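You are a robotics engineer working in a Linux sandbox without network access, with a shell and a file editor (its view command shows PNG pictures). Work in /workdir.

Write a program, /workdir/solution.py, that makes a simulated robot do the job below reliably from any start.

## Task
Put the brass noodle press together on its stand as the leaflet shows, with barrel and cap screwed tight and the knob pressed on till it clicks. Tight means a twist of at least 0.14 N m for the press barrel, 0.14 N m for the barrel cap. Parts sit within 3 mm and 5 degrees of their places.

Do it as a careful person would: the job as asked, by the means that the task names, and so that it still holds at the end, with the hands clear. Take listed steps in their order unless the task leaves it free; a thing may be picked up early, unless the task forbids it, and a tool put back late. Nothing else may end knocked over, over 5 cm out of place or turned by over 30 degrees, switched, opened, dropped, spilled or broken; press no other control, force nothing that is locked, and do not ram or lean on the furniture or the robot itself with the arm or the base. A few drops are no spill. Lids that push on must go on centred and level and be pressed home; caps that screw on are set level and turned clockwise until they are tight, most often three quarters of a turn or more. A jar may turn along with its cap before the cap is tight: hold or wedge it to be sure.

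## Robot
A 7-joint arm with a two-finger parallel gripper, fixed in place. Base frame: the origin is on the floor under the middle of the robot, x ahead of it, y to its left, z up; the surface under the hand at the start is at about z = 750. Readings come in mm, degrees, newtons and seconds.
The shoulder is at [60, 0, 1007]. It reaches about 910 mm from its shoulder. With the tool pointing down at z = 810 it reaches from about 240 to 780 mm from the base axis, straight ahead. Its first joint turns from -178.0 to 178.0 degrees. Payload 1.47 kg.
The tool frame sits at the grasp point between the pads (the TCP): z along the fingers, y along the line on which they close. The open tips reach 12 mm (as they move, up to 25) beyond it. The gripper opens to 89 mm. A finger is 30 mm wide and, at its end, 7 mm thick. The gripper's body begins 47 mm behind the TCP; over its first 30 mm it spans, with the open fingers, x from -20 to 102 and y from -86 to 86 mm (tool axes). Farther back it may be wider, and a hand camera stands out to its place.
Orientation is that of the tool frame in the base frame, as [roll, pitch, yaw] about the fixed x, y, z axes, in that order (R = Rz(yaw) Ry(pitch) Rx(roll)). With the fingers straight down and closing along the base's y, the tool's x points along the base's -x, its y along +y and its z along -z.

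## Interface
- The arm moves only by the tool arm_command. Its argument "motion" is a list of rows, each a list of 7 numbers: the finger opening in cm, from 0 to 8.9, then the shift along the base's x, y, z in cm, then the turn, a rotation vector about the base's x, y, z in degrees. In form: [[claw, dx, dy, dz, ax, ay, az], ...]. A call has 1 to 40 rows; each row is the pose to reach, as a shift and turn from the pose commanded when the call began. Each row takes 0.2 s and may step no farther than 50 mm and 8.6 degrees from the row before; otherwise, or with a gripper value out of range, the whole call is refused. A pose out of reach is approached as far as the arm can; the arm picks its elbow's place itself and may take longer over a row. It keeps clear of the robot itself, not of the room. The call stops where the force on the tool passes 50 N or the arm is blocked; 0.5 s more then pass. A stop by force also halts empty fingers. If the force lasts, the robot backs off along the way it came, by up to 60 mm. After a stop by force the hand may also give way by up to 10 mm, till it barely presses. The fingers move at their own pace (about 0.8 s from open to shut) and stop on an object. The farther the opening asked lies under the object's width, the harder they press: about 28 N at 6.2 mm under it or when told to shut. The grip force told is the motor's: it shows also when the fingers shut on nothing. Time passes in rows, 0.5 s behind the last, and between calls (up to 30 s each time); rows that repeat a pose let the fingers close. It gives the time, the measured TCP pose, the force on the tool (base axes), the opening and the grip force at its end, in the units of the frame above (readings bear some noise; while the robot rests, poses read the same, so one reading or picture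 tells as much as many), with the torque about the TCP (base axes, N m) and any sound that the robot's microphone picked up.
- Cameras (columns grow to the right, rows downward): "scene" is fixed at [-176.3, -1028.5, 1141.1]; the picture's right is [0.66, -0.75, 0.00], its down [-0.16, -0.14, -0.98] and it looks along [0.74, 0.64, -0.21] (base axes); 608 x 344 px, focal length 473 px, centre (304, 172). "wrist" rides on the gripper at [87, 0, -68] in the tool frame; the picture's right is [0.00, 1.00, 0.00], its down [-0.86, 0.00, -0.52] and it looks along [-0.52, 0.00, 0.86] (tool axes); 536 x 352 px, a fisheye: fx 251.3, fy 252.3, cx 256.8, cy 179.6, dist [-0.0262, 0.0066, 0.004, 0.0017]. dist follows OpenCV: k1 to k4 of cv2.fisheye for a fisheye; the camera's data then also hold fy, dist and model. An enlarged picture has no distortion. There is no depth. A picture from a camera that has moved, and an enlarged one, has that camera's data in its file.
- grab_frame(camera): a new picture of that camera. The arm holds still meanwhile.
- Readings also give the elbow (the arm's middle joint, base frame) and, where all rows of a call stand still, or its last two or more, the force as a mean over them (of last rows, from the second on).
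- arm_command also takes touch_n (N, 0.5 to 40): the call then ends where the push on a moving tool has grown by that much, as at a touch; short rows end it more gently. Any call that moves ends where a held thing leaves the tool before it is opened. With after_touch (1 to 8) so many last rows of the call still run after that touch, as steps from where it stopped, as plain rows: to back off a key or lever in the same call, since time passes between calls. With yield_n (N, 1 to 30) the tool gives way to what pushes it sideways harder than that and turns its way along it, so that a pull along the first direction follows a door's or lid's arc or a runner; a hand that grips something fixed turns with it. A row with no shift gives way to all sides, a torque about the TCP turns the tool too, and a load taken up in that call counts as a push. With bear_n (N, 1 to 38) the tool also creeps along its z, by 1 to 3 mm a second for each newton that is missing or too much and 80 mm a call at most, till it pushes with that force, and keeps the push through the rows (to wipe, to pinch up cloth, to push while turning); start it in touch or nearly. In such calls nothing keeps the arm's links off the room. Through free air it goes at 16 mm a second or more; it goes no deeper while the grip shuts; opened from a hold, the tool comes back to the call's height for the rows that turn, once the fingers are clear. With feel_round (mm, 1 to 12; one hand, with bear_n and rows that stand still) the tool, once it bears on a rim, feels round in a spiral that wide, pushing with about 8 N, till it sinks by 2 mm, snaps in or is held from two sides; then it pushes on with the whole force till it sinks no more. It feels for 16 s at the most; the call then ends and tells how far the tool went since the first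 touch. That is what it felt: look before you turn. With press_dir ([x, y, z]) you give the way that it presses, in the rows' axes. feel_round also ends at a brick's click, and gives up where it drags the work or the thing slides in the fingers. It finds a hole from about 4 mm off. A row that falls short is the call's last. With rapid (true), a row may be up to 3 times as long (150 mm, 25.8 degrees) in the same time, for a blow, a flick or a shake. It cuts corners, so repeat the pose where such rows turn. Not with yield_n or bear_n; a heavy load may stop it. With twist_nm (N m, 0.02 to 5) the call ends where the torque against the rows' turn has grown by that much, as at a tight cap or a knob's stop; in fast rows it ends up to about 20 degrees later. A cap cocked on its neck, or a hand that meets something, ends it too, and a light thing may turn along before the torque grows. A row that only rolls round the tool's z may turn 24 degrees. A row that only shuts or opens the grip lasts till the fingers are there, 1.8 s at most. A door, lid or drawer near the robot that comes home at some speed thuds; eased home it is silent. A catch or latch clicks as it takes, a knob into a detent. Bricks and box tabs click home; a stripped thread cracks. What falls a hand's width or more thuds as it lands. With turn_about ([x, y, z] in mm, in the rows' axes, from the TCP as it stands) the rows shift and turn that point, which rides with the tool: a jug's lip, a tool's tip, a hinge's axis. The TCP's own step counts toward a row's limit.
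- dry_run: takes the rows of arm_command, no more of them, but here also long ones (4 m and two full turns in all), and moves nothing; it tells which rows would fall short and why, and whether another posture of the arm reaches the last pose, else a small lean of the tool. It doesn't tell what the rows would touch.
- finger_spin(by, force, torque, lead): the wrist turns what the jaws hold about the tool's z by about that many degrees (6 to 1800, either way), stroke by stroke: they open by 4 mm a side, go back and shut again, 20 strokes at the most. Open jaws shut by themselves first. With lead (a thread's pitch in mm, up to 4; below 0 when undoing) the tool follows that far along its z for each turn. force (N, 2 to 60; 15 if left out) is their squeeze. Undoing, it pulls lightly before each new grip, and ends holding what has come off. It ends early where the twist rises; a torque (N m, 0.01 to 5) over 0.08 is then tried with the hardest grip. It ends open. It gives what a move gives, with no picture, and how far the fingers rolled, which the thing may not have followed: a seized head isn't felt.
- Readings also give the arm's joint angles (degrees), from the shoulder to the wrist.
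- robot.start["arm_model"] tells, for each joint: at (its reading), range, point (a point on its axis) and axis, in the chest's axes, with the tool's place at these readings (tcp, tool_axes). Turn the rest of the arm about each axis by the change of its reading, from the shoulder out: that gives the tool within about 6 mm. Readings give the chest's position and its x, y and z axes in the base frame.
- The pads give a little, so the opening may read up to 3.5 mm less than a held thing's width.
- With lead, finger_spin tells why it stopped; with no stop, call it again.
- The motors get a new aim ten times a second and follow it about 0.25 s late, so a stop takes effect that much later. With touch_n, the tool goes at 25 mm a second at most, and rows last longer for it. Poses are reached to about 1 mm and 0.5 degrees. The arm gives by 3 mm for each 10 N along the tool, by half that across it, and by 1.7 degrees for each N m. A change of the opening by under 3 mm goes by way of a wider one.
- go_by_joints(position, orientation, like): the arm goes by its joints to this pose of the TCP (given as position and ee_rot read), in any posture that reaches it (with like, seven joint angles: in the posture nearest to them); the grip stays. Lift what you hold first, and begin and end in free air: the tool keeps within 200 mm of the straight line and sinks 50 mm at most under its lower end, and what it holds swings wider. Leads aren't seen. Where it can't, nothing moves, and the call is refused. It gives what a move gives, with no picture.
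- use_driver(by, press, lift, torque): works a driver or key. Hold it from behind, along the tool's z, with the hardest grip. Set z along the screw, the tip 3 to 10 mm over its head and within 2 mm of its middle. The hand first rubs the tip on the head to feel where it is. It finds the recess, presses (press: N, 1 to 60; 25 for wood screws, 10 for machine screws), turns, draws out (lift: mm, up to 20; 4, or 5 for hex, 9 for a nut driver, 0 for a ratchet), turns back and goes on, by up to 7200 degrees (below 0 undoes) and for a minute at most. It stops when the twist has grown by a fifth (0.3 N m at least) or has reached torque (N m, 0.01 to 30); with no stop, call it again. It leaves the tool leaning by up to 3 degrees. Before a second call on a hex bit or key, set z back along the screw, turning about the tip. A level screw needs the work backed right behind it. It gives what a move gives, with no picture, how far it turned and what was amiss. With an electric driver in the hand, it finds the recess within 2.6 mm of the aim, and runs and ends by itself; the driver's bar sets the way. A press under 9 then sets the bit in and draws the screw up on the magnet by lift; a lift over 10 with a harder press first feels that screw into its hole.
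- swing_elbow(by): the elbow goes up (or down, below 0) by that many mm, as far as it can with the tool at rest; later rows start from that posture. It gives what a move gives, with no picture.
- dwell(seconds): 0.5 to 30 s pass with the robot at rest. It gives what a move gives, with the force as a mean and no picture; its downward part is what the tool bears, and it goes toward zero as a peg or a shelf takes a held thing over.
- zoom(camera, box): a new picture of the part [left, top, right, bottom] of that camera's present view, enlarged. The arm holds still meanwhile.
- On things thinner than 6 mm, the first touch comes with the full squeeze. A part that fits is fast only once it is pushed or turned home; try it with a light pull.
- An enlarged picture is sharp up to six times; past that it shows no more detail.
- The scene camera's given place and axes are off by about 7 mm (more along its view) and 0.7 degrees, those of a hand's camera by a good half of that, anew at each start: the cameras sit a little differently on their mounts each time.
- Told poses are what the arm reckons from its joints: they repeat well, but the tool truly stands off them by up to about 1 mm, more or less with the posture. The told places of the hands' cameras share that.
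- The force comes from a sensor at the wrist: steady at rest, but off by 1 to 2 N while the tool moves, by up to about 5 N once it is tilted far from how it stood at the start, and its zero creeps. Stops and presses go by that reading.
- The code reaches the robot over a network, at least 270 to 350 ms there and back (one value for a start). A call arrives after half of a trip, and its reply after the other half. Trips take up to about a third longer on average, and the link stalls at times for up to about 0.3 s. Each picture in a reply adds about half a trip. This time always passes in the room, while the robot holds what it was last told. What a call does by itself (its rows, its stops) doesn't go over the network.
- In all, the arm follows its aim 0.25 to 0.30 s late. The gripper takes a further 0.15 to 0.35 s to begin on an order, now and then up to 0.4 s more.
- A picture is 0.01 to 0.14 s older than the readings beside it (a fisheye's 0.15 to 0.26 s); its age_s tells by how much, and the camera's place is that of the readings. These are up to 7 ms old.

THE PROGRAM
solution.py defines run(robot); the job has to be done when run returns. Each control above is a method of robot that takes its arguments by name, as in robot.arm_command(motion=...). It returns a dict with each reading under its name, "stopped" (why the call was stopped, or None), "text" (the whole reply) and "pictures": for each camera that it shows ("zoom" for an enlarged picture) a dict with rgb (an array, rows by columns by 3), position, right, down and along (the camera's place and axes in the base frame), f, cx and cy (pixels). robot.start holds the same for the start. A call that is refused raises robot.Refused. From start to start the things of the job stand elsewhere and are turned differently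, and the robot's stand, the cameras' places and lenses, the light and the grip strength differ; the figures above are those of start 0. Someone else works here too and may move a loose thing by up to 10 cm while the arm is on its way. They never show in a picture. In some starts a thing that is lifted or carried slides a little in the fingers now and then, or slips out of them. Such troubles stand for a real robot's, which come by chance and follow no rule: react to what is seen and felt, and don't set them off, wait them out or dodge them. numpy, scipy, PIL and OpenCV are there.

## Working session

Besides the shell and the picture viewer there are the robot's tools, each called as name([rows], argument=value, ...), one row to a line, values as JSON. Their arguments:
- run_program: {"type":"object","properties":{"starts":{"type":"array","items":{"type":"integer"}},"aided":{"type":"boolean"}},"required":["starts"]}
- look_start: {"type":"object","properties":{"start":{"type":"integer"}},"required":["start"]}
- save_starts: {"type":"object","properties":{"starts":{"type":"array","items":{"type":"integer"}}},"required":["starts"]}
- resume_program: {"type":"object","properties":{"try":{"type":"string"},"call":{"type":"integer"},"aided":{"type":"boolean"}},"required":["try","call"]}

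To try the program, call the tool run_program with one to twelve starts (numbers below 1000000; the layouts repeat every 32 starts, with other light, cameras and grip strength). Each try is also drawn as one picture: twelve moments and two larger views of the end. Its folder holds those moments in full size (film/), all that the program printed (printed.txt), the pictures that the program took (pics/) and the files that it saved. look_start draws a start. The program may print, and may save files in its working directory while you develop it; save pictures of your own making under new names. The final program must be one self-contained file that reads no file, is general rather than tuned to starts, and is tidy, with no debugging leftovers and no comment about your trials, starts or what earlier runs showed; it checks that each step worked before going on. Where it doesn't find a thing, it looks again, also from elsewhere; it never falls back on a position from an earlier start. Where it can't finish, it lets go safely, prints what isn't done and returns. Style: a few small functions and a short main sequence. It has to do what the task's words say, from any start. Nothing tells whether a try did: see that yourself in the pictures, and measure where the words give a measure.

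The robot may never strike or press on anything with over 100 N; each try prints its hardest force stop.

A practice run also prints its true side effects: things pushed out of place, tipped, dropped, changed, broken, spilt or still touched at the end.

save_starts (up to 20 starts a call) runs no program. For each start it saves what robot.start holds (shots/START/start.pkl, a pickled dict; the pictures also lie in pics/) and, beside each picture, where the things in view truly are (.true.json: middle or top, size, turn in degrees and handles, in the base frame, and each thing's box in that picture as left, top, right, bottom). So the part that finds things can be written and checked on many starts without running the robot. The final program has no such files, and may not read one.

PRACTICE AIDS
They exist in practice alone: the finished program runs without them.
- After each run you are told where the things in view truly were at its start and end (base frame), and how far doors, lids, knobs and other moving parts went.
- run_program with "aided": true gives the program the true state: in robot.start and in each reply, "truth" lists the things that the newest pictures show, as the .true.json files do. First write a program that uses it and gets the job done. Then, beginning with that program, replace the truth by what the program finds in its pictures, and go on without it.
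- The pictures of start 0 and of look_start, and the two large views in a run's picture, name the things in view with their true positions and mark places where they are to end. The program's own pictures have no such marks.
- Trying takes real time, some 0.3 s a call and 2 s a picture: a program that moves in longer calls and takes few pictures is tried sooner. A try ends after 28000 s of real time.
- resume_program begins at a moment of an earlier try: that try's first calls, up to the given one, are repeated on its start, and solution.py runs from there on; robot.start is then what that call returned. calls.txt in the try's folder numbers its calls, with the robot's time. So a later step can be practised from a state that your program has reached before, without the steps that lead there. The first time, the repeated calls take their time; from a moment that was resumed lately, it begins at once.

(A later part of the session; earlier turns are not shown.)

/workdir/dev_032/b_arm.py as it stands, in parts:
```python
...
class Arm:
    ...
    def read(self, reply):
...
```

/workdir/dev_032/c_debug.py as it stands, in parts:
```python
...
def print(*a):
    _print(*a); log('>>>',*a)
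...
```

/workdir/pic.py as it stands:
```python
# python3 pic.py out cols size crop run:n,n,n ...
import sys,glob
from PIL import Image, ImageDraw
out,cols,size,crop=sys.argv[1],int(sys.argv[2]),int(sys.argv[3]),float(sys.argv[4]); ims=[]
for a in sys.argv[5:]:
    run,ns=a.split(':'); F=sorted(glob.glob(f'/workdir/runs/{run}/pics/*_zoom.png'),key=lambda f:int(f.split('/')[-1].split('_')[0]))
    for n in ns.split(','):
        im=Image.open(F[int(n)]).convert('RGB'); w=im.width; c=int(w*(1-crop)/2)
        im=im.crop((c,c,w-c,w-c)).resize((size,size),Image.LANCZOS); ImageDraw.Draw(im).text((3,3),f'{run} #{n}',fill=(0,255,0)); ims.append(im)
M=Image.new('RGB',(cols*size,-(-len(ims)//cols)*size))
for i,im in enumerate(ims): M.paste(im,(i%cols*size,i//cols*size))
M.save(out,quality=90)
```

```bash
cd /workdir; grep -v "stops so far" runs/032_start202/log.txt | cut -c1-220 | sed -n 1,140p
```

```text
76 stand 0.51 [ 583.2 -292.2  750. ] tilt 0.0 to -16 [ 3.36 -4.7  -2.86] [-0.36  0.03  0.17]
76 survey plunger 0.57 [ 563.7 -129.6  769.5] tilt 89.9 to -92
76 survey die 0.56 [493.7 -45.4 768.3] tilt 6.1 to 16
76 survey cap 0.51 [432.4 120.  756.6] tilt 18.0 to -165
76 survey knob 0.49 [ 464.  -173.8  784.1] tilt 179.0 to 64
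76 survey barrel 0.48 [471.6  35.7 758.5] tilt 0.3 to -119
119 locate die 0.69 [493.5 -45.4 766.3] tilt 0.7 to -129 #14
119 offset die [-89.6 246.8 -41. ] 0.1
119 grip die cost 33 bite 2.5 yaw -69 slant 0 rest 0
135 last look die 0.68 [493.7 -45.6 766. ] tilt 0.0 to -89 #17
143 press 0.56 [ 583.1 -292.8  750. ] tilt 0.0 to 15 #18
143 hold die 0.73 [ 1.   0.  23.9] tilt 179.8 to 0 was [ 0.6 -0.  24.8] 0.73 #19
143    taken [ 0.6  0.  24.4] -0.0
148 insert die proud 2.6 True
164 press 0.48 [ 583.1 -292.1  750. ] tilt 0.0 to 11 #20
164 locate die 0.56 [ 583.  -292.   807.2] tilt 1.3 to 84 #20
164 offset die [0.  0.1 0.1] 0.1
179 locate barrel 0.55 [471.6  35.1 758.3] tilt 0.2 to -159 #23
179 grip barrel cost 0 bite 20.0 yaw -65 slant 0 rest 0
191 last look barrel 0.53 [471.8  35.  758.3] tilt 0.0 to -172 #26
202 press 0.49 [ 583.6 -292.8  750. ] tilt 0.0 to 15 #27
202 hold barrel 0.42 [-1.1 -0.  78.4] tilt 179.8 to 0 was [-0.2  0.  78.4] 0.42 #28
202    taken [-0.8 -0.  78.4] 0.1
207 insert barrel proud 9.8 True
223 press 0.43 [ 583.1 -291.9  750. ] tilt 0.0 to 12 #29
223 locate barrel 0.60 [ 583.1 -292.1  803.2] tilt 0.0 to -68 #29
282    ! fingers rolled: 540.0
336    ! fingers rolled: 510.0 stopped: the twist at the wrist rose to the torque asked for
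349 press 0.44 [ 583.2 -292.1  750. ] tilt 0.0 to 13 #32
349 locate barrel 0.62 [ 583.2 -292.2  797.6] tilt 0.0 to -173 #32
349 offset barrel [-0.1 -0.1  0.1] 0.0
363 locate plunger 0.52 [ 563.7 -129.6  769.7] tilt 90.1 to -92 #35
363 offset plunger [ -22.5   58.6 -147.5] 90.1
363 grip plunger cost 293 bite 10 yaw 108 slant 85 rest 98
381 last look plunger 0.51 [ 563.8 -129.3  769.5] tilt 90.1 to -92 #38
401 set down [590.  74. 824.] 0.7
421 locate plunger 0.01 [591.7  60.2 875.3] tilt 180.0 to 20 #39
421 >>> Setback: the plunger is not where it was.
498 stand 0.52 [ 583.1 -292.2  750. ] tilt 0.0 to -116 [ 3.5  -4.4  -2.49] [-0.28  0.01  0.22]
498 survey cap 0.53 [432.8 119.9 756.6] tilt 15.1 to -176
498 survey knob 0.51 [ 464.4 -173.5  784. ] tilt 179.2 to 164
498 survey plunger 0.23 [ 764.5 -317.4  804.1] tilt 103.6 to -102
540 locate plunger 0.19 [ 764.4 -316.2  800.9] tilt 101.8 to -102 #56
540 >>> Setback: the plunger is not where it was.
640 stand 0.50 [ 583.1 -292.2  750. ] tilt 0.0 to -69 [ 3.29 -4.69 -2.5 ] [-0.35  0.04  0.27]
640 survey cap 0.55 [432.8 119.9 757.1] tilt 15.8 to -180
640 survey knob 0.48 [ 464.3 -173.3  784.4] tilt 179.4 to 15
640 survey plunger 0.21 [ 770.5 -332.1  773.1] tilt 13.3 to 60
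682 locate plunger 0.16 [ 762.5 -333.9  774.7] tilt 18.1 to 66 #76
682 >>> Setback: the plunger is not where it was.
761 stand 0.53 [ 583.1 -292.1  750. ] tilt 0.0 to -101 [ 3.49 -4.64 -2.61] [-0.32 -0.    0.26]
761 survey cap 0.55 [432.6 120.2 756.1] tilt 15.3 to -177
761 survey knob 0.49 [ 464.4 -173.6  784.2] tilt 178.8 to 76
761 survey plunger 0.00 [591.7  60.6 860.4] tilt 1.5 to -77
761 >>> Setback: the plunger was not found.
871 stand 0.51 [ 583.  -292.2  750. ] tilt 0.0 to -124 [ 3.05 -4.72 -2.69] [-0.33  0.06  0.28]
871 survey cap 0.54 [432.8 119.9 756.3] tilt 15.0 to -179
871 survey knob 0.46 [ 464.6 -173.6  784.5] tilt 178.5 to 146
871 survey plunger 0.23 [ 773.1 -527.7  805.5] tilt 105.9 to 76
913 locate plunger 0.19 [ 772.2 -528.4  808.9] tilt 107.5 to 76 #107
913 >>> Setback: the plunger is not where it was.
1012 stand 0.51 [ 583.2 -292.2  750. ] tilt 0.0 to -146 [ 3.45 -4.98 -2.47] [-0.38  0.03  0.16]
1012 survey cap 0.54 [432.7 119.7 756.9] tilt 15.8 to 180
1012 survey knob 0.47 [ 464.2 -173.7  783.9] tilt 179.3 to 17
1012 survey plunger 0.22 [ 771.7 -332.1  772.6] tilt 11.8 to 60
1053 locate plunger 0.16 [ 760.2 -332.9  781.5] tilt 34.8 to 23 #127
1053 >>> Setback: the plunger is not where it was.
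1133 stand 0.51 [ 583.2 -292.4  750. ] tilt 0.0 to 175 [ 3.43 -4.59 -2.72] [-0.31  0.01  0.26]
1133 survey cap 0.56 [432.6 120.1 756.2] tilt 15.0 to -178
1133 survey knob 0.50 [ 464.3 -173.7  783.8] tilt 179.0 to 81
1133 survey plunger 0.23 [ 763.2 -317.   801. ] tilt 101.9 to -102
1175 locate plunger 0.19 [ 761.7 -314.9  801.5] tilt 102.7 to -100 #144
1175 >>> Setback: the plunger is not where it was.
1257 stand 0.50 [ 583.3 -292.2  750. ] tilt 0.0 to -143 [ 3.12 -4.82 -2.53] [-0.34  0.06  0.17]
1257 survey cap 0.52 [433.3 119.5 757.5] tilt 20.3 to 179
1257 survey knob 0.48 [ 464.6 -173.7  784.4] tilt 178.7 to 165
1257 survey plunger 0.00 [591.6  60.8 860.3] tilt 1.4 to -98
1257 >>> Setback: the plunger was not found.
1384 stand 0.50 [ 583.1 -292.2  750. ] tilt 0.0 to -81 [ 3.49 -4.97 -2.65] [-0.39 -0.01  0.28]
1384 survey cap 0.55 [432.8 119.9 757.4] tilt 15.7 to -179
1384 survey knob 0.47 [ 464.2 -173.3  784.4] tilt 179.1 to 31
1384 survey plunger 0.23 [ 770.3 -331.5  773.2] tilt 11.7 to 53
1425 locate plunger 0.20 [ 766.  -332.7  776.4] tilt 15.1 to 146 #178
1425 >>> Setback: the plunger is not where it was.
1505 stand 0.53 [ 583.1 -292.1  750. ] tilt 0.0 to -64 [ 3.43 -4.64 -2.75] [-0.32  0.02  0.23]
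1505 survey cap 0.52 [432.6 120.1 756.4] tilt 14.5 to 178
1505 survey knob 0.49 [ 464.1 -173.5  784.1] tilt 178.9 to 39
1505 survey plunger 0.23 [ 762.8 -316.6  801.6] tilt 102.1 to -101
1546 locate plunger 0.18 [ 763.5 -314.8  801.3] tilt 102.1 to -101 #195
1546 >>> Setback: the plunger is not where it was.
1546 >>> Not done: fitting the plunger, cap, knob.
```

```bash
cd /workdir && grep -v "stops so far" runs/032_start205/log.txt | cut -c1-220 | sed -n 1,80p
```

```text
76 stand 0.55 [ 519.1 -312.3  750. ] tilt 0.0 to -77 [-1.52  2.46  5.6 ] [-0.16  0.47 -0.13]
76 survey plunger 0.64 [ 637.5 -178.5  770.8] tilt 97.2 to -90
76 survey die 0.54 [498.2 -90.8 767.4] tilt 0.6 to 18
76 survey cap 0.53 [486.6  -9.3 759.8] tilt 3.0 to 47
76 survey barrel 0.51 [ 731.2 -221.5  750.6] tilt 0.2 to -125
76 survey knob 0.50 [559.3 237.9 784.1] tilt 179.0 to -102
119 locate die 0.71 [498.1 -91.1 765.8] tilt 0.8 to -86 #14
119 offset die [-21.  221.3 -41.3] 0.4
119 grip die cost 33 bite 2.5 yaw -63 slant 0 rest 0
131 last look die 0.69 [498.6 -91.3 765.7] tilt 0.0 to -77 #17
140    ! stopped in row 10: the held thing left the tool; the commanded pose is now the measured one
140 >>> Setback: the die slipped out of the fingers.
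221 stand 0.52 [ 519.3 -312.3  750. ] tilt 0.0 to -91 [-1.41  2.67  5.6 ] [-0.13  0.47 -0.12]
221 survey plunger 0.61 [ 637.7 -178.1  770.6] tilt 97.4 to -90
221 survey die 0.60 [ 508.4 -172.8  751. ] tilt 2.9 to -112
221 survey cap 0.55 [486.8  -8.8 759.6] tilt 0.8 to 22
221 survey barrel 0.51 [ 731.5 -221.3  750.5] tilt 0.3 to -109
221 survey knob 0.49 [559.1 237.7 784.3] tilt 178.8 to -75
264 locate die 0.64 [ 508.3 -173.2  749.9] tilt 0.3 to 55 #32
264 offset die [-11.1 139.1 -57.2] 0.2
264 grip die cost 34 bite 2.5 yaw -54 slant 0 rest 0
280 last look die 0.64 [ 508.4 -173.6  749.8] tilt 0.0 to -82 #35
284 >>> Setback: the fingers met something on their way to the die.
385 stand 0.54 [ 519.2 -312.4  750. ] tilt 0.0 to -70 [-0.98  2.41  5.62] [-0.18  0.38 -0.06]
385 survey die 0.60 [ 508.4 -172.9  750.6] tilt 2.2 to -105
385 survey plunger 0.58 [ 637.4 -178.7  770.7] tilt 97.1 to -90
385 survey cap 0.53 [486.2  -8.5 759.4] tilt 3.4 to -45
385 survey barrel 0.50 [ 732.  -222.1  749.6] tilt 0.5 to -151
385 survey knob 0.47 [559.4 237.7 783.7] tilt 179.2 to -154
427 locate die 0.58 [ 508.4 -173.4  750.1] tilt 2.0 to -83 #53
427 offset die [-10.8 139.3 -57.1] 0.3
427 grip die cost 119 bite 2.5 yaw -84 slant 0 rest 0
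439 last look die 0.63 [ 508.3 -173.5  749.9] tilt 0.0 to -102 #56
443 >>> Setback: the fingers met something on their way to the die.
524 stand 0.54 [ 519.3 -312.5  750. ] tilt 0.0 to -85 [-1.01  2.72  5.72] [-0.12  0.4  -0.12]
524 survey die 0.62 [ 508.4 -172.9  750.7] tilt 3.9 to -118
524 survey plunger 0.59 [ 637.8 -178.5  770.9] tilt 97.4 to -90
524 survey barrel 0.53 [ 731.3 -221.6  750.5] tilt 0.0 to 174
524 survey cap 0.52 [487.1  -9.4 759.2] tilt 2.6 to 102
524 survey knob 0.51 [559.4 237.8 783.1] tilt 179.5 to -36
566 locate die 0.65 [ 508.3 -173.2  750. ] tilt 0.7 to -82 #71
566 offset die [-11.1 139.3 -57.2] 0.2
566 grip die cost 268 bite 2.5 yaw -54 slant 0 rest 0
582 last look die 0.68 [ 508.6 -173.6  749.8] tilt 0.0 to -85 #74
586 >>> Setback: the fingers met something on their way to the die.
665 stand 0.55 [ 519.3 -312.3  750. ] tilt 0.0 to -96 [-1.33  2.54  5.65] [-0.17  0.45 -0.17]
665 survey die 0.60 [ 508.4 -172.9  751.1] tilt 2.9 to -117
665 survey plunger 0.60 [ 637.4 -178.2  770.7] tilt 97.6 to -90
665 survey cap 0.53 [487.   -9.2 759.6] tilt 1.2 to 113
665 survey barrel 0.53 [ 731.1 -221.2  751.1] tilt 0.3 to -83
665 survey knob 0.49 [559.2 237.8 784.4] tilt 179.0 to -63
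708 locate die 0.68 [ 508.2 -173.2  749.9] tilt 1.0 to -88 #89
708 offset die [-11.  139.2 -57.3] 0.3
708 grip die cost 338 bite 2.5 yaw 21 slant 0 rest 0
722 last look die 0.68 [ 508.4 -173.4  749.7] tilt 0.0 to -1 #92
726 >>> Setback: the fingers met something on their way to the die.
825 stand 0.54 [ 519.2 -312.2  750. ] tilt 0.0 to -71 [-0.46  2.74  5.66] [-0.14  0.32 -0.12]
825 survey plunger 0.62 [ 637.4 -178.4  771.6] tilt 98.4 to -90
825 survey die 0.61 [ 508.4 -172.6  750.8] tilt 2.8 to -105
825 survey cap 0.54 [486.5  -8.7 759. ] tilt 1.3 to -37
825 survey barrel 0.51 [ 732.  -221.7  750.1] tilt 0.7 to -161
825 survey knob 0.50 [559.5 238.  783.5] tilt 179.3 to -109
867 locate die 0.59 [ 508.5 -173.2  750.5] tilt 0.6 to -95 #110
867 offset die [-10.7 139.1 -56.6] 0.3
867 grip die cost 353 bite 2.5 yaw -84 slant 0 rest 0
883 last look die 0.74 [ 507.7 -174.   750.4] tilt 0.0 to -91 #113
887 >>> Setback: the fingers met something on their way to the die.
969 stand 0.54 [ 519.2 -312.3  750. ] tilt 0.0 to -86 [-1.36  2.44  5.75] [-0.18  0.44 -0.13]
969 survey plunger 0.62 [ 637.3 -178.4  771.1] tilt 97.4 to -90
969 survey die 0.60 [ 508.3 -172.8  751. ] tilt 3.9 to -122
969 survey cap 0.54 [486.8  -9.  759.5] tilt 0.9 to 64
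969 survey barrel 0.51 [ 731.3 -221.8  750.7] tilt 0.3 to 168
969 survey knob 0.49 [559.2 237.9 783. ] tilt 179.5 to -89
1012 locate die 0.67 [ 508.1 -173.4  750.1] tilt 0.9 to -92 #128
1012 offset die [-11.1 139.  -57. ] 0.2
1012 grip die cost 486 bite 2.5 yaw 6 slant 0 rest 0
1026 last look die 0.75 [ 508.9 -173.5  750. ] tilt 0.0 to -14 #131
1030 >>> Setback: the fingers met something on their way to the die.
1113 stand 0.54 [ 519.2 -312.4  750. ] tilt 0.0 to -88 [-1.28  3.02  5.65] [-0.08  0.43 -0.13]
1113 survey plunger 0.61 [ 637.7 -178.3  770.4] tilt 97.5 to -90
```

```bash
cd /workdir && grep -v "stops so far" runs/032_start146/log.txt | cut -c1-220 | sed -n 30,150p
```

```text
350 offset die [-0.1 -0.7 -0.6] 0.3
363 locate barrel 0.55 [ 456.8 -272.5  754.5] tilt 8.7 to -93 #42
363 grip barrel cost 0 bite 20.0 yaw -54 slant 0 rest 0
374 last look barrel 0.66 [ 457.1 -272.4  754.6] tilt 8.7 to -93 #45
384    ! stopped in row 11: the held thing left the tool; the commanded pose is now the measured one
384 >>> Setback: the barrel slipped out of the fingers.
480 stand 0.54 [ 568.4 -411.4  750. ] tilt 0.0 to 70 [-0.27 -2.45  9.66] [ 0.11  0.14 -0.31]
480 survey plunger 0.58 [472.2 -12.8 759.1] tilt 0.1 to 49
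480 survey cap 0.55 [ 543.4 -270.4  755.8] tilt 10.8 to -84
480 survey knob 0.47 [587.   -8.8 757.2] tilt 1.9 to 21
480 survey barrel 0.28 [ 511.9 -323.4  781.4] tilt 96.1 to -11
522 locate barrel 0.51 [ 511.5 -326.8  783.3] tilt 96.6 to 7 #63
522 grip barrel cost 598 bite 10 yaw 40 slant -72 rest 0
537 last look barrel 0.57 [ 511.7 -326.7  783. ] tilt 96.6 to 7 #66
543 >>> Setback: the fingers met something on their way to the barrel.
626 stand 0.53 [ 568.5 -411.1  750. ] tilt 0.0 to 16 [-0.25 -2.1   9.54] [ 0.14  0.14 -0.52]
626 survey plunger 0.56 [471.9 -13.2 759.7] tilt 0.3 to 23
626 survey cap 0.53 [ 543.3 -270.3  756.1] tilt 10.8 to -80
626 survey knob 0.45 [586.7  -8.6 757.3] tilt 2.2 to 12
626 survey barrel 0.28 [ 539.7 -342.7  780.9] tilt 95.2 to 88
668 locate barrel 0.00 [ 536.6 -345.4  763. ] tilt 89.2 to 85 #81
668 >>> Setback: the barrel is not where it was.
750 stand 0.57 [ 568.4 -411.2  750. ] tilt 0.0 to -31 [-0.49 -2.01  9.73] [ 0.15  0.15 -0.37]
750 survey plunger 0.58 [472.1 -12.7 759.9] tilt 0.2 to 4
750 survey cap 0.55 [ 544.1 -270.5  755.9] tilt 9.6 to -90
750 survey knob 0.44 [588.9  -8.5 757.1] tilt 2.8 to 164
750 survey barrel 0.27 [ 530.2 -353.4  784.5] tilt 93.7 to 57
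791 locate barrel 0.21 [ 525.4 -351.9  785.5] tilt 99.1 to 50 #98
791 >>> Setback: the barrel is not where it was.
890 stand 0.55 [ 568.6 -411.3  750. ] tilt 0.0 to 43 [-0.88 -2.14  9.45] [ 0.16  0.21 -0.36]
890 survey plunger 0.59 [472.2 -12.7 759.3] tilt 0.2 to 76
890 survey cap 0.55 [ 543.4 -270.4  756.2] tilt 10.7 to -82
890 survey knob 0.46 [587.3  -8.8 757.5] tilt 1.2 to 40
890 survey barrel 0.37 [ 511.7 -333.4  781.3] tilt 94.2 to 12
932 locate barrel 0.49 [ 511.7 -327.   783.4] tilt 96.6 to 7 #118
932 grip barrel cost 694 bite 20 yaw 39 slant -82 rest 0
944 last look barrel 0.54 [ 512.1 -326.4  783. ] tilt 96.6 to 7 #121
950 >>> Setback: the fingers met something on their way to the barrel.
1031 stand 0.53 [ 568.5 -411.3  750. ] tilt 0.0 to 157 [-0.24 -2.49  9.66] [ 0.09  0.14 -0.41]
1031 survey plunger 0.60 [471.8 -12.9 759.7] tilt 0.4 to 39
1031 survey cap 0.55 [ 543.7 -270.5  755.9] tilt 9.8 to -85
1031 survey knob 0.47 [587.4  -7.8 757. ] tilt 1.2 to -54
1031 survey barrel 0.30 [ 540.5 -299.5  791. ] tilt 89.9 to -90
1072 locate barrel 0.23 [ 539.3 -300.3  783.5] tilt 78.1 to -85 #136
1072 >>> Setback: the barrel is not where it was.
1155 stand 0.54 [ 568.5 -411.3  750. ] tilt 0.0 to 55 [-0.32 -2.32  9.46] [ 0.1   0.14 -0.4 ]
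1155 survey plunger 0.61 [471.9 -13.  759.6] tilt 0.3 to 51
1155 survey cap 0.54 [ 544.5 -270.1  755.9] tilt 11.3 to -97
1155 survey barrel 0.53 [ 511.4 -326.7  782.4] tilt 96.0 to 7
1155 survey knob 0.47 [588.6  -8.7 757.1] tilt 2.4 to 158
1197 locate barrel 0.57 [ 511.5 -326.9  783.1] tilt 96.3 to 7 #153
1197 grip barrel cost 769 bite 10 yaw -140 slant 121 rest 96
1217 last look barrel 0.67 [ 511.2 -326.5  782.8] tilt 96.3 to 7 #156
1224 >>> Setback: the fingers met something on their way to the barrel.
1325 stand 0.55 [ 568.5 -411.3  750. ] tilt 0.0 to 40 [-0.45 -2.44  9.6 ] [ 0.12  0.15 -0.4 ]
1325 survey plunger 0.57 [472.1 -12.9 759.2] tilt 0.2 to 26
1325 survey cap 0.54 [ 543.3 -270.3  755.6] tilt 11.1 to -80
1325 survey knob 0.48 [587.6  -8.7 757.2] tilt 0.8 to 73
1325 survey barrel 0.28 [ 538.2 -340.1  786.1] tilt 94.0 to 87
1367 locate barrel 0.00 [ 536.7 -345.3  762.1] tilt 90.1 to 85 #174
1367 >>> Setback: the barrel is not where it was.
1445 stand 0.55 [ 568.4 -411.4  750. ] tilt 0.0 to 26 [-0.25 -2.16  9.68] [ 0.14  0.14 -0.4 ]
1445 survey plunger 0.61 [471.7 -12.9 759.2] tilt 0.3 to 33
1445 survey cap 0.54 [ 544.1 -270.5  755.6] tilt 10.6 to -92
1445 survey barrel 0.51 [ 511.2 -326.8  782.1] tilt 95.9 to 7
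1445 survey knob 0.46 [586.3  -8.1 757.1] tilt 3.0 to -9
1487 locate barrel 0.53 [ 511.6 -327.   783.6] tilt 97.0 to 7 #191
1487 grip barrel cost 815 bite 20 yaw 40 slant -72 rest 0
1499 last look barrel 0.52 [ 511.9 -326.5  783.1] tilt 97.0 to 7 #194
1505 >>> Setback: the fingers met something on their way to the barrel.
1588 stand 0.54 [ 568.6 -411.4  750. ] tilt 0.0 to 126 [-0.49 -2.85  9.64] [ 0.05  0.19 -0.43]
1588 survey plunger 0.56 [471.8 -13.1 759.7] tilt 0.4 to 32
1588 survey cap 0.54 [ 544.  -270.4  755.6] tilt 10.0 to -92
1588 survey barrel 0.51 [ 511.4 -326.9  782.3] tilt 96.0 to 7
1588 survey knob 0.46 [588.2  -8.8 757.2] tilt 1.8 to 141
1630 locate barrel 0.53 [ 511.3 -327.   782.6] tilt 96.5 to 7 #209
1630 grip barrel cost 838 bite 20 yaw -141 slant 126 rest 96
1641 last look barrel 0.63 [ 511.1 -326.5  782.4] tilt 96.5 to 7 #212
1648 >>> Setback: the fingers met something on their way to the barrel.
1648 >>> Not done: fitting the barrel, plunger, cap, knob.
```

```bash
cd /workdir && python3 pic.py /tmp/m.png 4 400 1 032_start202:38,39,40,41 032_start205:32,33,34,35 032_start146:63,64,65,66; awk '$1>=276 && $1<=290' runs/032_start205/trace.txt | cut -c1-330;  awk '$1>=436 && $1<=445' runs/032_start205/trace.txt | cut -c1-330; awk '$1>=720 && $1<=728' runs/032_start205/trace.txt | cut -c1-330; echo; awk '$1>=378 && $1<=408' runs/032_start202/trace.txt | cut -c1-330
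```

```text
276.1 [573.3, -199.1, 1100.1] [179.9, 0.1, -75.0] F [0.1, 0.2, -0.2] M [-0.03, 0.01, 0.01] o 58.0 0.1 J [-20, 16, -1, 75, 0, 89, 54] []
279.9 [508.0, -171.9, 799.8] [179.9, 0.1, -75.0] F [-0.2, 0.1, -0.4] M [-0.03, -0.03, 0.0] o 58.0 0.0 J [-19, 17, -2, 126, 1, 37, 53] []
282.9 [508.6, -173.0, 779.1] [-179.7, -0.3, -75.0] F [-0.2, 0.1, 0.4] M [-0.08, -0.07, -0.01] o 58.0 0.1 J [-19, 19, -2, 126, 1, 34, 53] ["stopped in row 7: the force on the tool changed by as much as was asked; the commanded pose now lies on the row's line, as far along as the tool got"]
284.0 [507.7, -173.7, 787.5] [-180.0, 0.1, -75.0] F [-0.2, 0.3, -0.2] M [-0.06, -0.03, 0.0] o 58.0 0.1 J [-19, 18, -2, 126, 1, 36, 53] []
285.6 [507.7, -173.7, 787.5] [179.9, 0.1, -75.0] F [-0.2, 0.4, -0.1] M [-0.07, -0.03, 0.0] o 70.9 0.1 J [-19, 18, -2, 126, 1, 36, 53] []
287.6 [507.1, -173.3, 912.3] [-180.0, 0.1, -75.0] F [-0.3, 0.2, 0.0] M [-0.04, -0.04, 0.0] o 70.9 0.1 J [-18, 5, -3, 120, 0, 55, 54] []
438.9 [507.6, -173.0, 799.0] [-179.9, 0.2, -104.7] F [-0.1, -0.1, -0.3] M [0.0, -0.01, 0.01] o 58.0 0.1 J [-19, 17, -2, 126, 1, 37, 82] []
441.8 [508.7, -173.2, 779.3] [179.8, -0.2, -105.2] F [-0.3, 0.3, 0.4] M [-0.03, 0.0, -0.01] o 58.0 0.0 J [-18, 20, -3, 126, 1, 35, 83] ["stopped in row 7: the force on the tool changed by as much as was asked; the commanded pose now lies on the row's line, as far along as the tool got"]
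442.9 [507.8, -172.9, 787.1] [-179.5, 0.0, -104.7] F [-0.4, 0.4, -0.4] M [-0.06, -0.04, 0.0] o 58.0 0.2 J [-19, 18, -2, 127, 1, 35, 82] []
444.6 [508.0, -172.9, 787.6] [-179.5, 0.0, -104.7] F [-0.3, 0.4, -0.6] M [-0.07, -0.04, 0.0] o 70.9 0.0 J [-19, 18, -2, 127, 1, 35, 83] []
721.8 [508.4, -173.0, 800.0] [179.9, -0.1, 0.3] F [-0.1, 0.2, -0.6] M [-0.04, -0.01, 0.01] o 58.0 0.0 J [-20, 17, -1, 126, 0, 37, -22] []
724.7 [508.2, -173.2, 779.4] [-180.0, -0.1, -0.2] F [-0.3, 0.4, 0.7] M [-0.03, 0.06, 0.02] o 58.0 0.2 J [-20, 20, -1, 126, 1, 34, -21] ["stopped in row 7: the force on the tool changed by as much as was asked; the commanded pose now lies on the row's line, as far along as the tool got"]
726.0 [508.1, -173.1, 787.0] [180.0, 0.0, 0.3] F [0.2, 0.5, -0.2] M [-0.08, 0.04, 0.0] o 58.0 0.0 J [-20, 18, -1, 126, 0, 35, -22] []
727.9 [508.3, -173.2, 787.1] [180.0, 0.0, 0.3] F [-0.1, 0.7, -0.2] M [-0.12, 0.01, 0.0] o 70.9 0.1 J [-20, 18, -1, 126, 0, 35, -22] []

381.1 [562.4, -184.4, 824.1] [-180.0, -4.9, 88.7] F [-0.4, 0.3, 0.4] M [-0.03, -0.07, -0.01] o 26.5 0.0 J [-22, 24, 1, 110, 6, 48, -114] []
384.4 [562.1, -181.0, 783.5] [-180.0, -4.9, 88.2] F [-0.2, 0.5, 0.7] M [-0.08, -0.03, 0.01] o 26.5 0.1 J [-22, 28, 1, 112, 6, 42, -114] []
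386.3 [562.1, -181.0, 783.4] [-180.0, -4.9, 88.2] F [-0.3, 0.7, 0.6] M [-0.08, -0.04, -0.02] o 13.6 27.3 J [-22, 28, 1, 112, 6, 42, -114] []
392.1 [573.4, 18.0, 820.2] [179.9, 0.1, 1.8] F [-0.2, 0.1, -2.7] M [-0.01, 0.0, 0.01] o 13.6 27.4 J [7, 20, -6, 117, 3, 43, -2] []
396.9 [590.8, 73.1, 887.1] [179.9, -63.2, -83.2] F [0.5, -0.9, -1.4] M [0.33, 0.07, -0.02] o 13.6 27.7 J [56, 41, -33, 96, -39, 77, 127] []
399.0 [590.4, 74.1, 845.1] [0.4, -85.2, 95.9] F [1.0, -0.9, -1.6] M [0.23, 0.05, -0.08] o 13.6 28.1 J [59, 68, -35, 82, -46, 93, 134] []
401.3 [590.1, 73.6, 825.1] [0.4, -85.1, 95.9] F [1.0, -0.6, 0.5] M [0.14, 0.03, -0.09] o 13.6 27.5 J [58, 70, -34, 80, -45, 93, 135] ["stopped in row 7: the force on the tool changed by as much as was asked; the commanded pose now lies on the row's line, as far along as the tool got"]
403.2 [590.1, 73.6, 825.1] [0.5, -85.1, 95.8] F [1.0, -0.4, 0.9] M [0.16, 0.04, -0.1] o 27.1 0.0 J [58, 70, -34, 80, -45, 93, 135] []
404.7 [587.6, 100.9, 822.6] [-0.4, -85.3, 96.8] F [1.2, -1.4, 2.0] M [0.26, 0.04, -0.1] o 27.1 0.0 J [59, 72, -34, 75, -43, 96, 134] []
```

View /tmp/m.png

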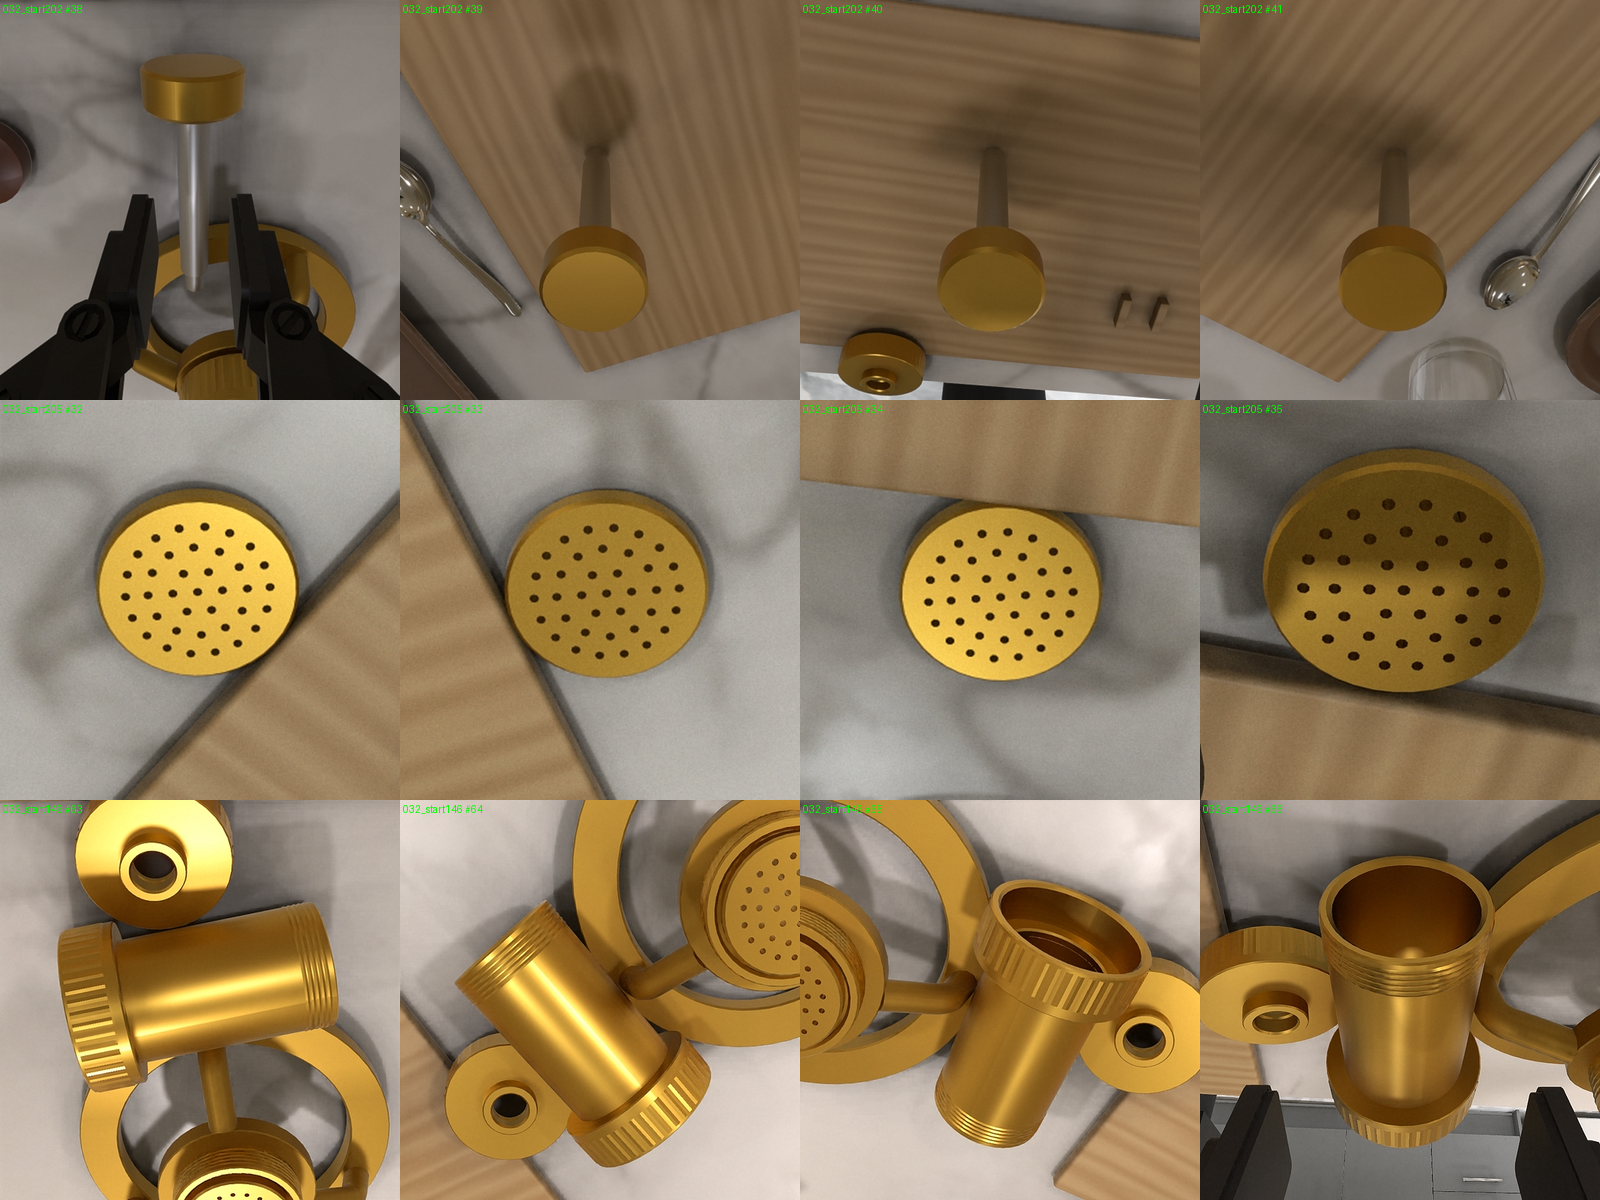

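```bash
cd /workdir && cat dev/ed.py dev/x_resume.py dev/x_resume0.py dev/x_drop.py && python3 - <<'EOF'
exec(open('dev/ed.py').read())
print(type(A),type(B))
EOF
```

```text
def sub(s,a,b):
    assert s.count(a)==1,(s.count(a),a); return s.replace(a,b)
def between(s,a,b,new):
    i=s.index(a); j=s.index(b,i) if b else len(s); return s[:i]+new+s[j:]
A=open('/workdir/dev/a_vision.py').read(); B=open('/workdir/dev/b_arm.py').read()
def save(): open('/workdir/dev/a_vision.py','w').write(A); open('/workdir/dev/b_arm.py','w').write(B)

TRIES = 4
def _run(robot):
    r = robot.dwell(seconds=0.5); g = robot.grab_frame(camera="wrist")
    robot.start = dict(r, pictures=g["pictures"])
    arm, bench = Arm(robot), Bench()
    k = 0 if r["time_s"] < 300 else 2
    if k: bench.poses[STAND] = Pose(np.array([590., -322, 750]), UP)
    for p in PARTS[:k]: bench.poses[p] = None; bench.add(p)
    let_go(arm, bench); survey(arm, bench)
    log('result', persist(arm, bench, PARTS[k]))
    let_go(arm, bench)

TRIES = 4
def _run(robot):
    r = robot.dwell(seconds=0.5); g = robot.grab_frame(camera="wrist")
    robot.start = dict(r, pictures=g["pictures"])
    arm, bench = Arm(robot), Bench()
    k = 0
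    if k: bench.poses[STAND] = Pose(np.array([590., -322, 750]), UP)
    for p in PARTS[:k]: bench.poses[p] = None; bench.add(p)
    let_go(arm, bench); survey(arm, bench)
    log('result', persist(arm, bench, PARTS[k]))
    let_go(arm, bench)

_move, _DROPPED = Arm.move, set()
def _test_move(self, *w, step=30):
    part = self.part
    if part and part is not STAND and len(w) > 5 and part not in _DROPPED and abs(slant(self.hold)) < 8:
        _DROPPED.add(part)
        rng = np.random.default_rng(int(self.reply['time_s'] * 10))
        path = subdivide([self.hand, *w], step)[:38]
        k = int(rng.integers(2, len(path)))
        rows = []
        for i, h in enumerate((path + [path[-1]] * 3)[1:k + 4], 1):
            s, t = difference(path[0], h)
            rows.append([(part.width + 6) / 10 if i >= k else 0, *map(float, s / 10), *map(float, t)])
        log('TEST DROP', part.name, in_world(path[k], self.hold).foot.round(), k, len(path))
        self.part, self.claw = None, part.width + 6
        self.read(self.robot.arm_command(motion=rows))
        raise Setback(f"test drop of the {part.name}")
    return _move(self, *w, step=step)
Arm.move = _test_move
<class 'str'> <class 'str'>
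```

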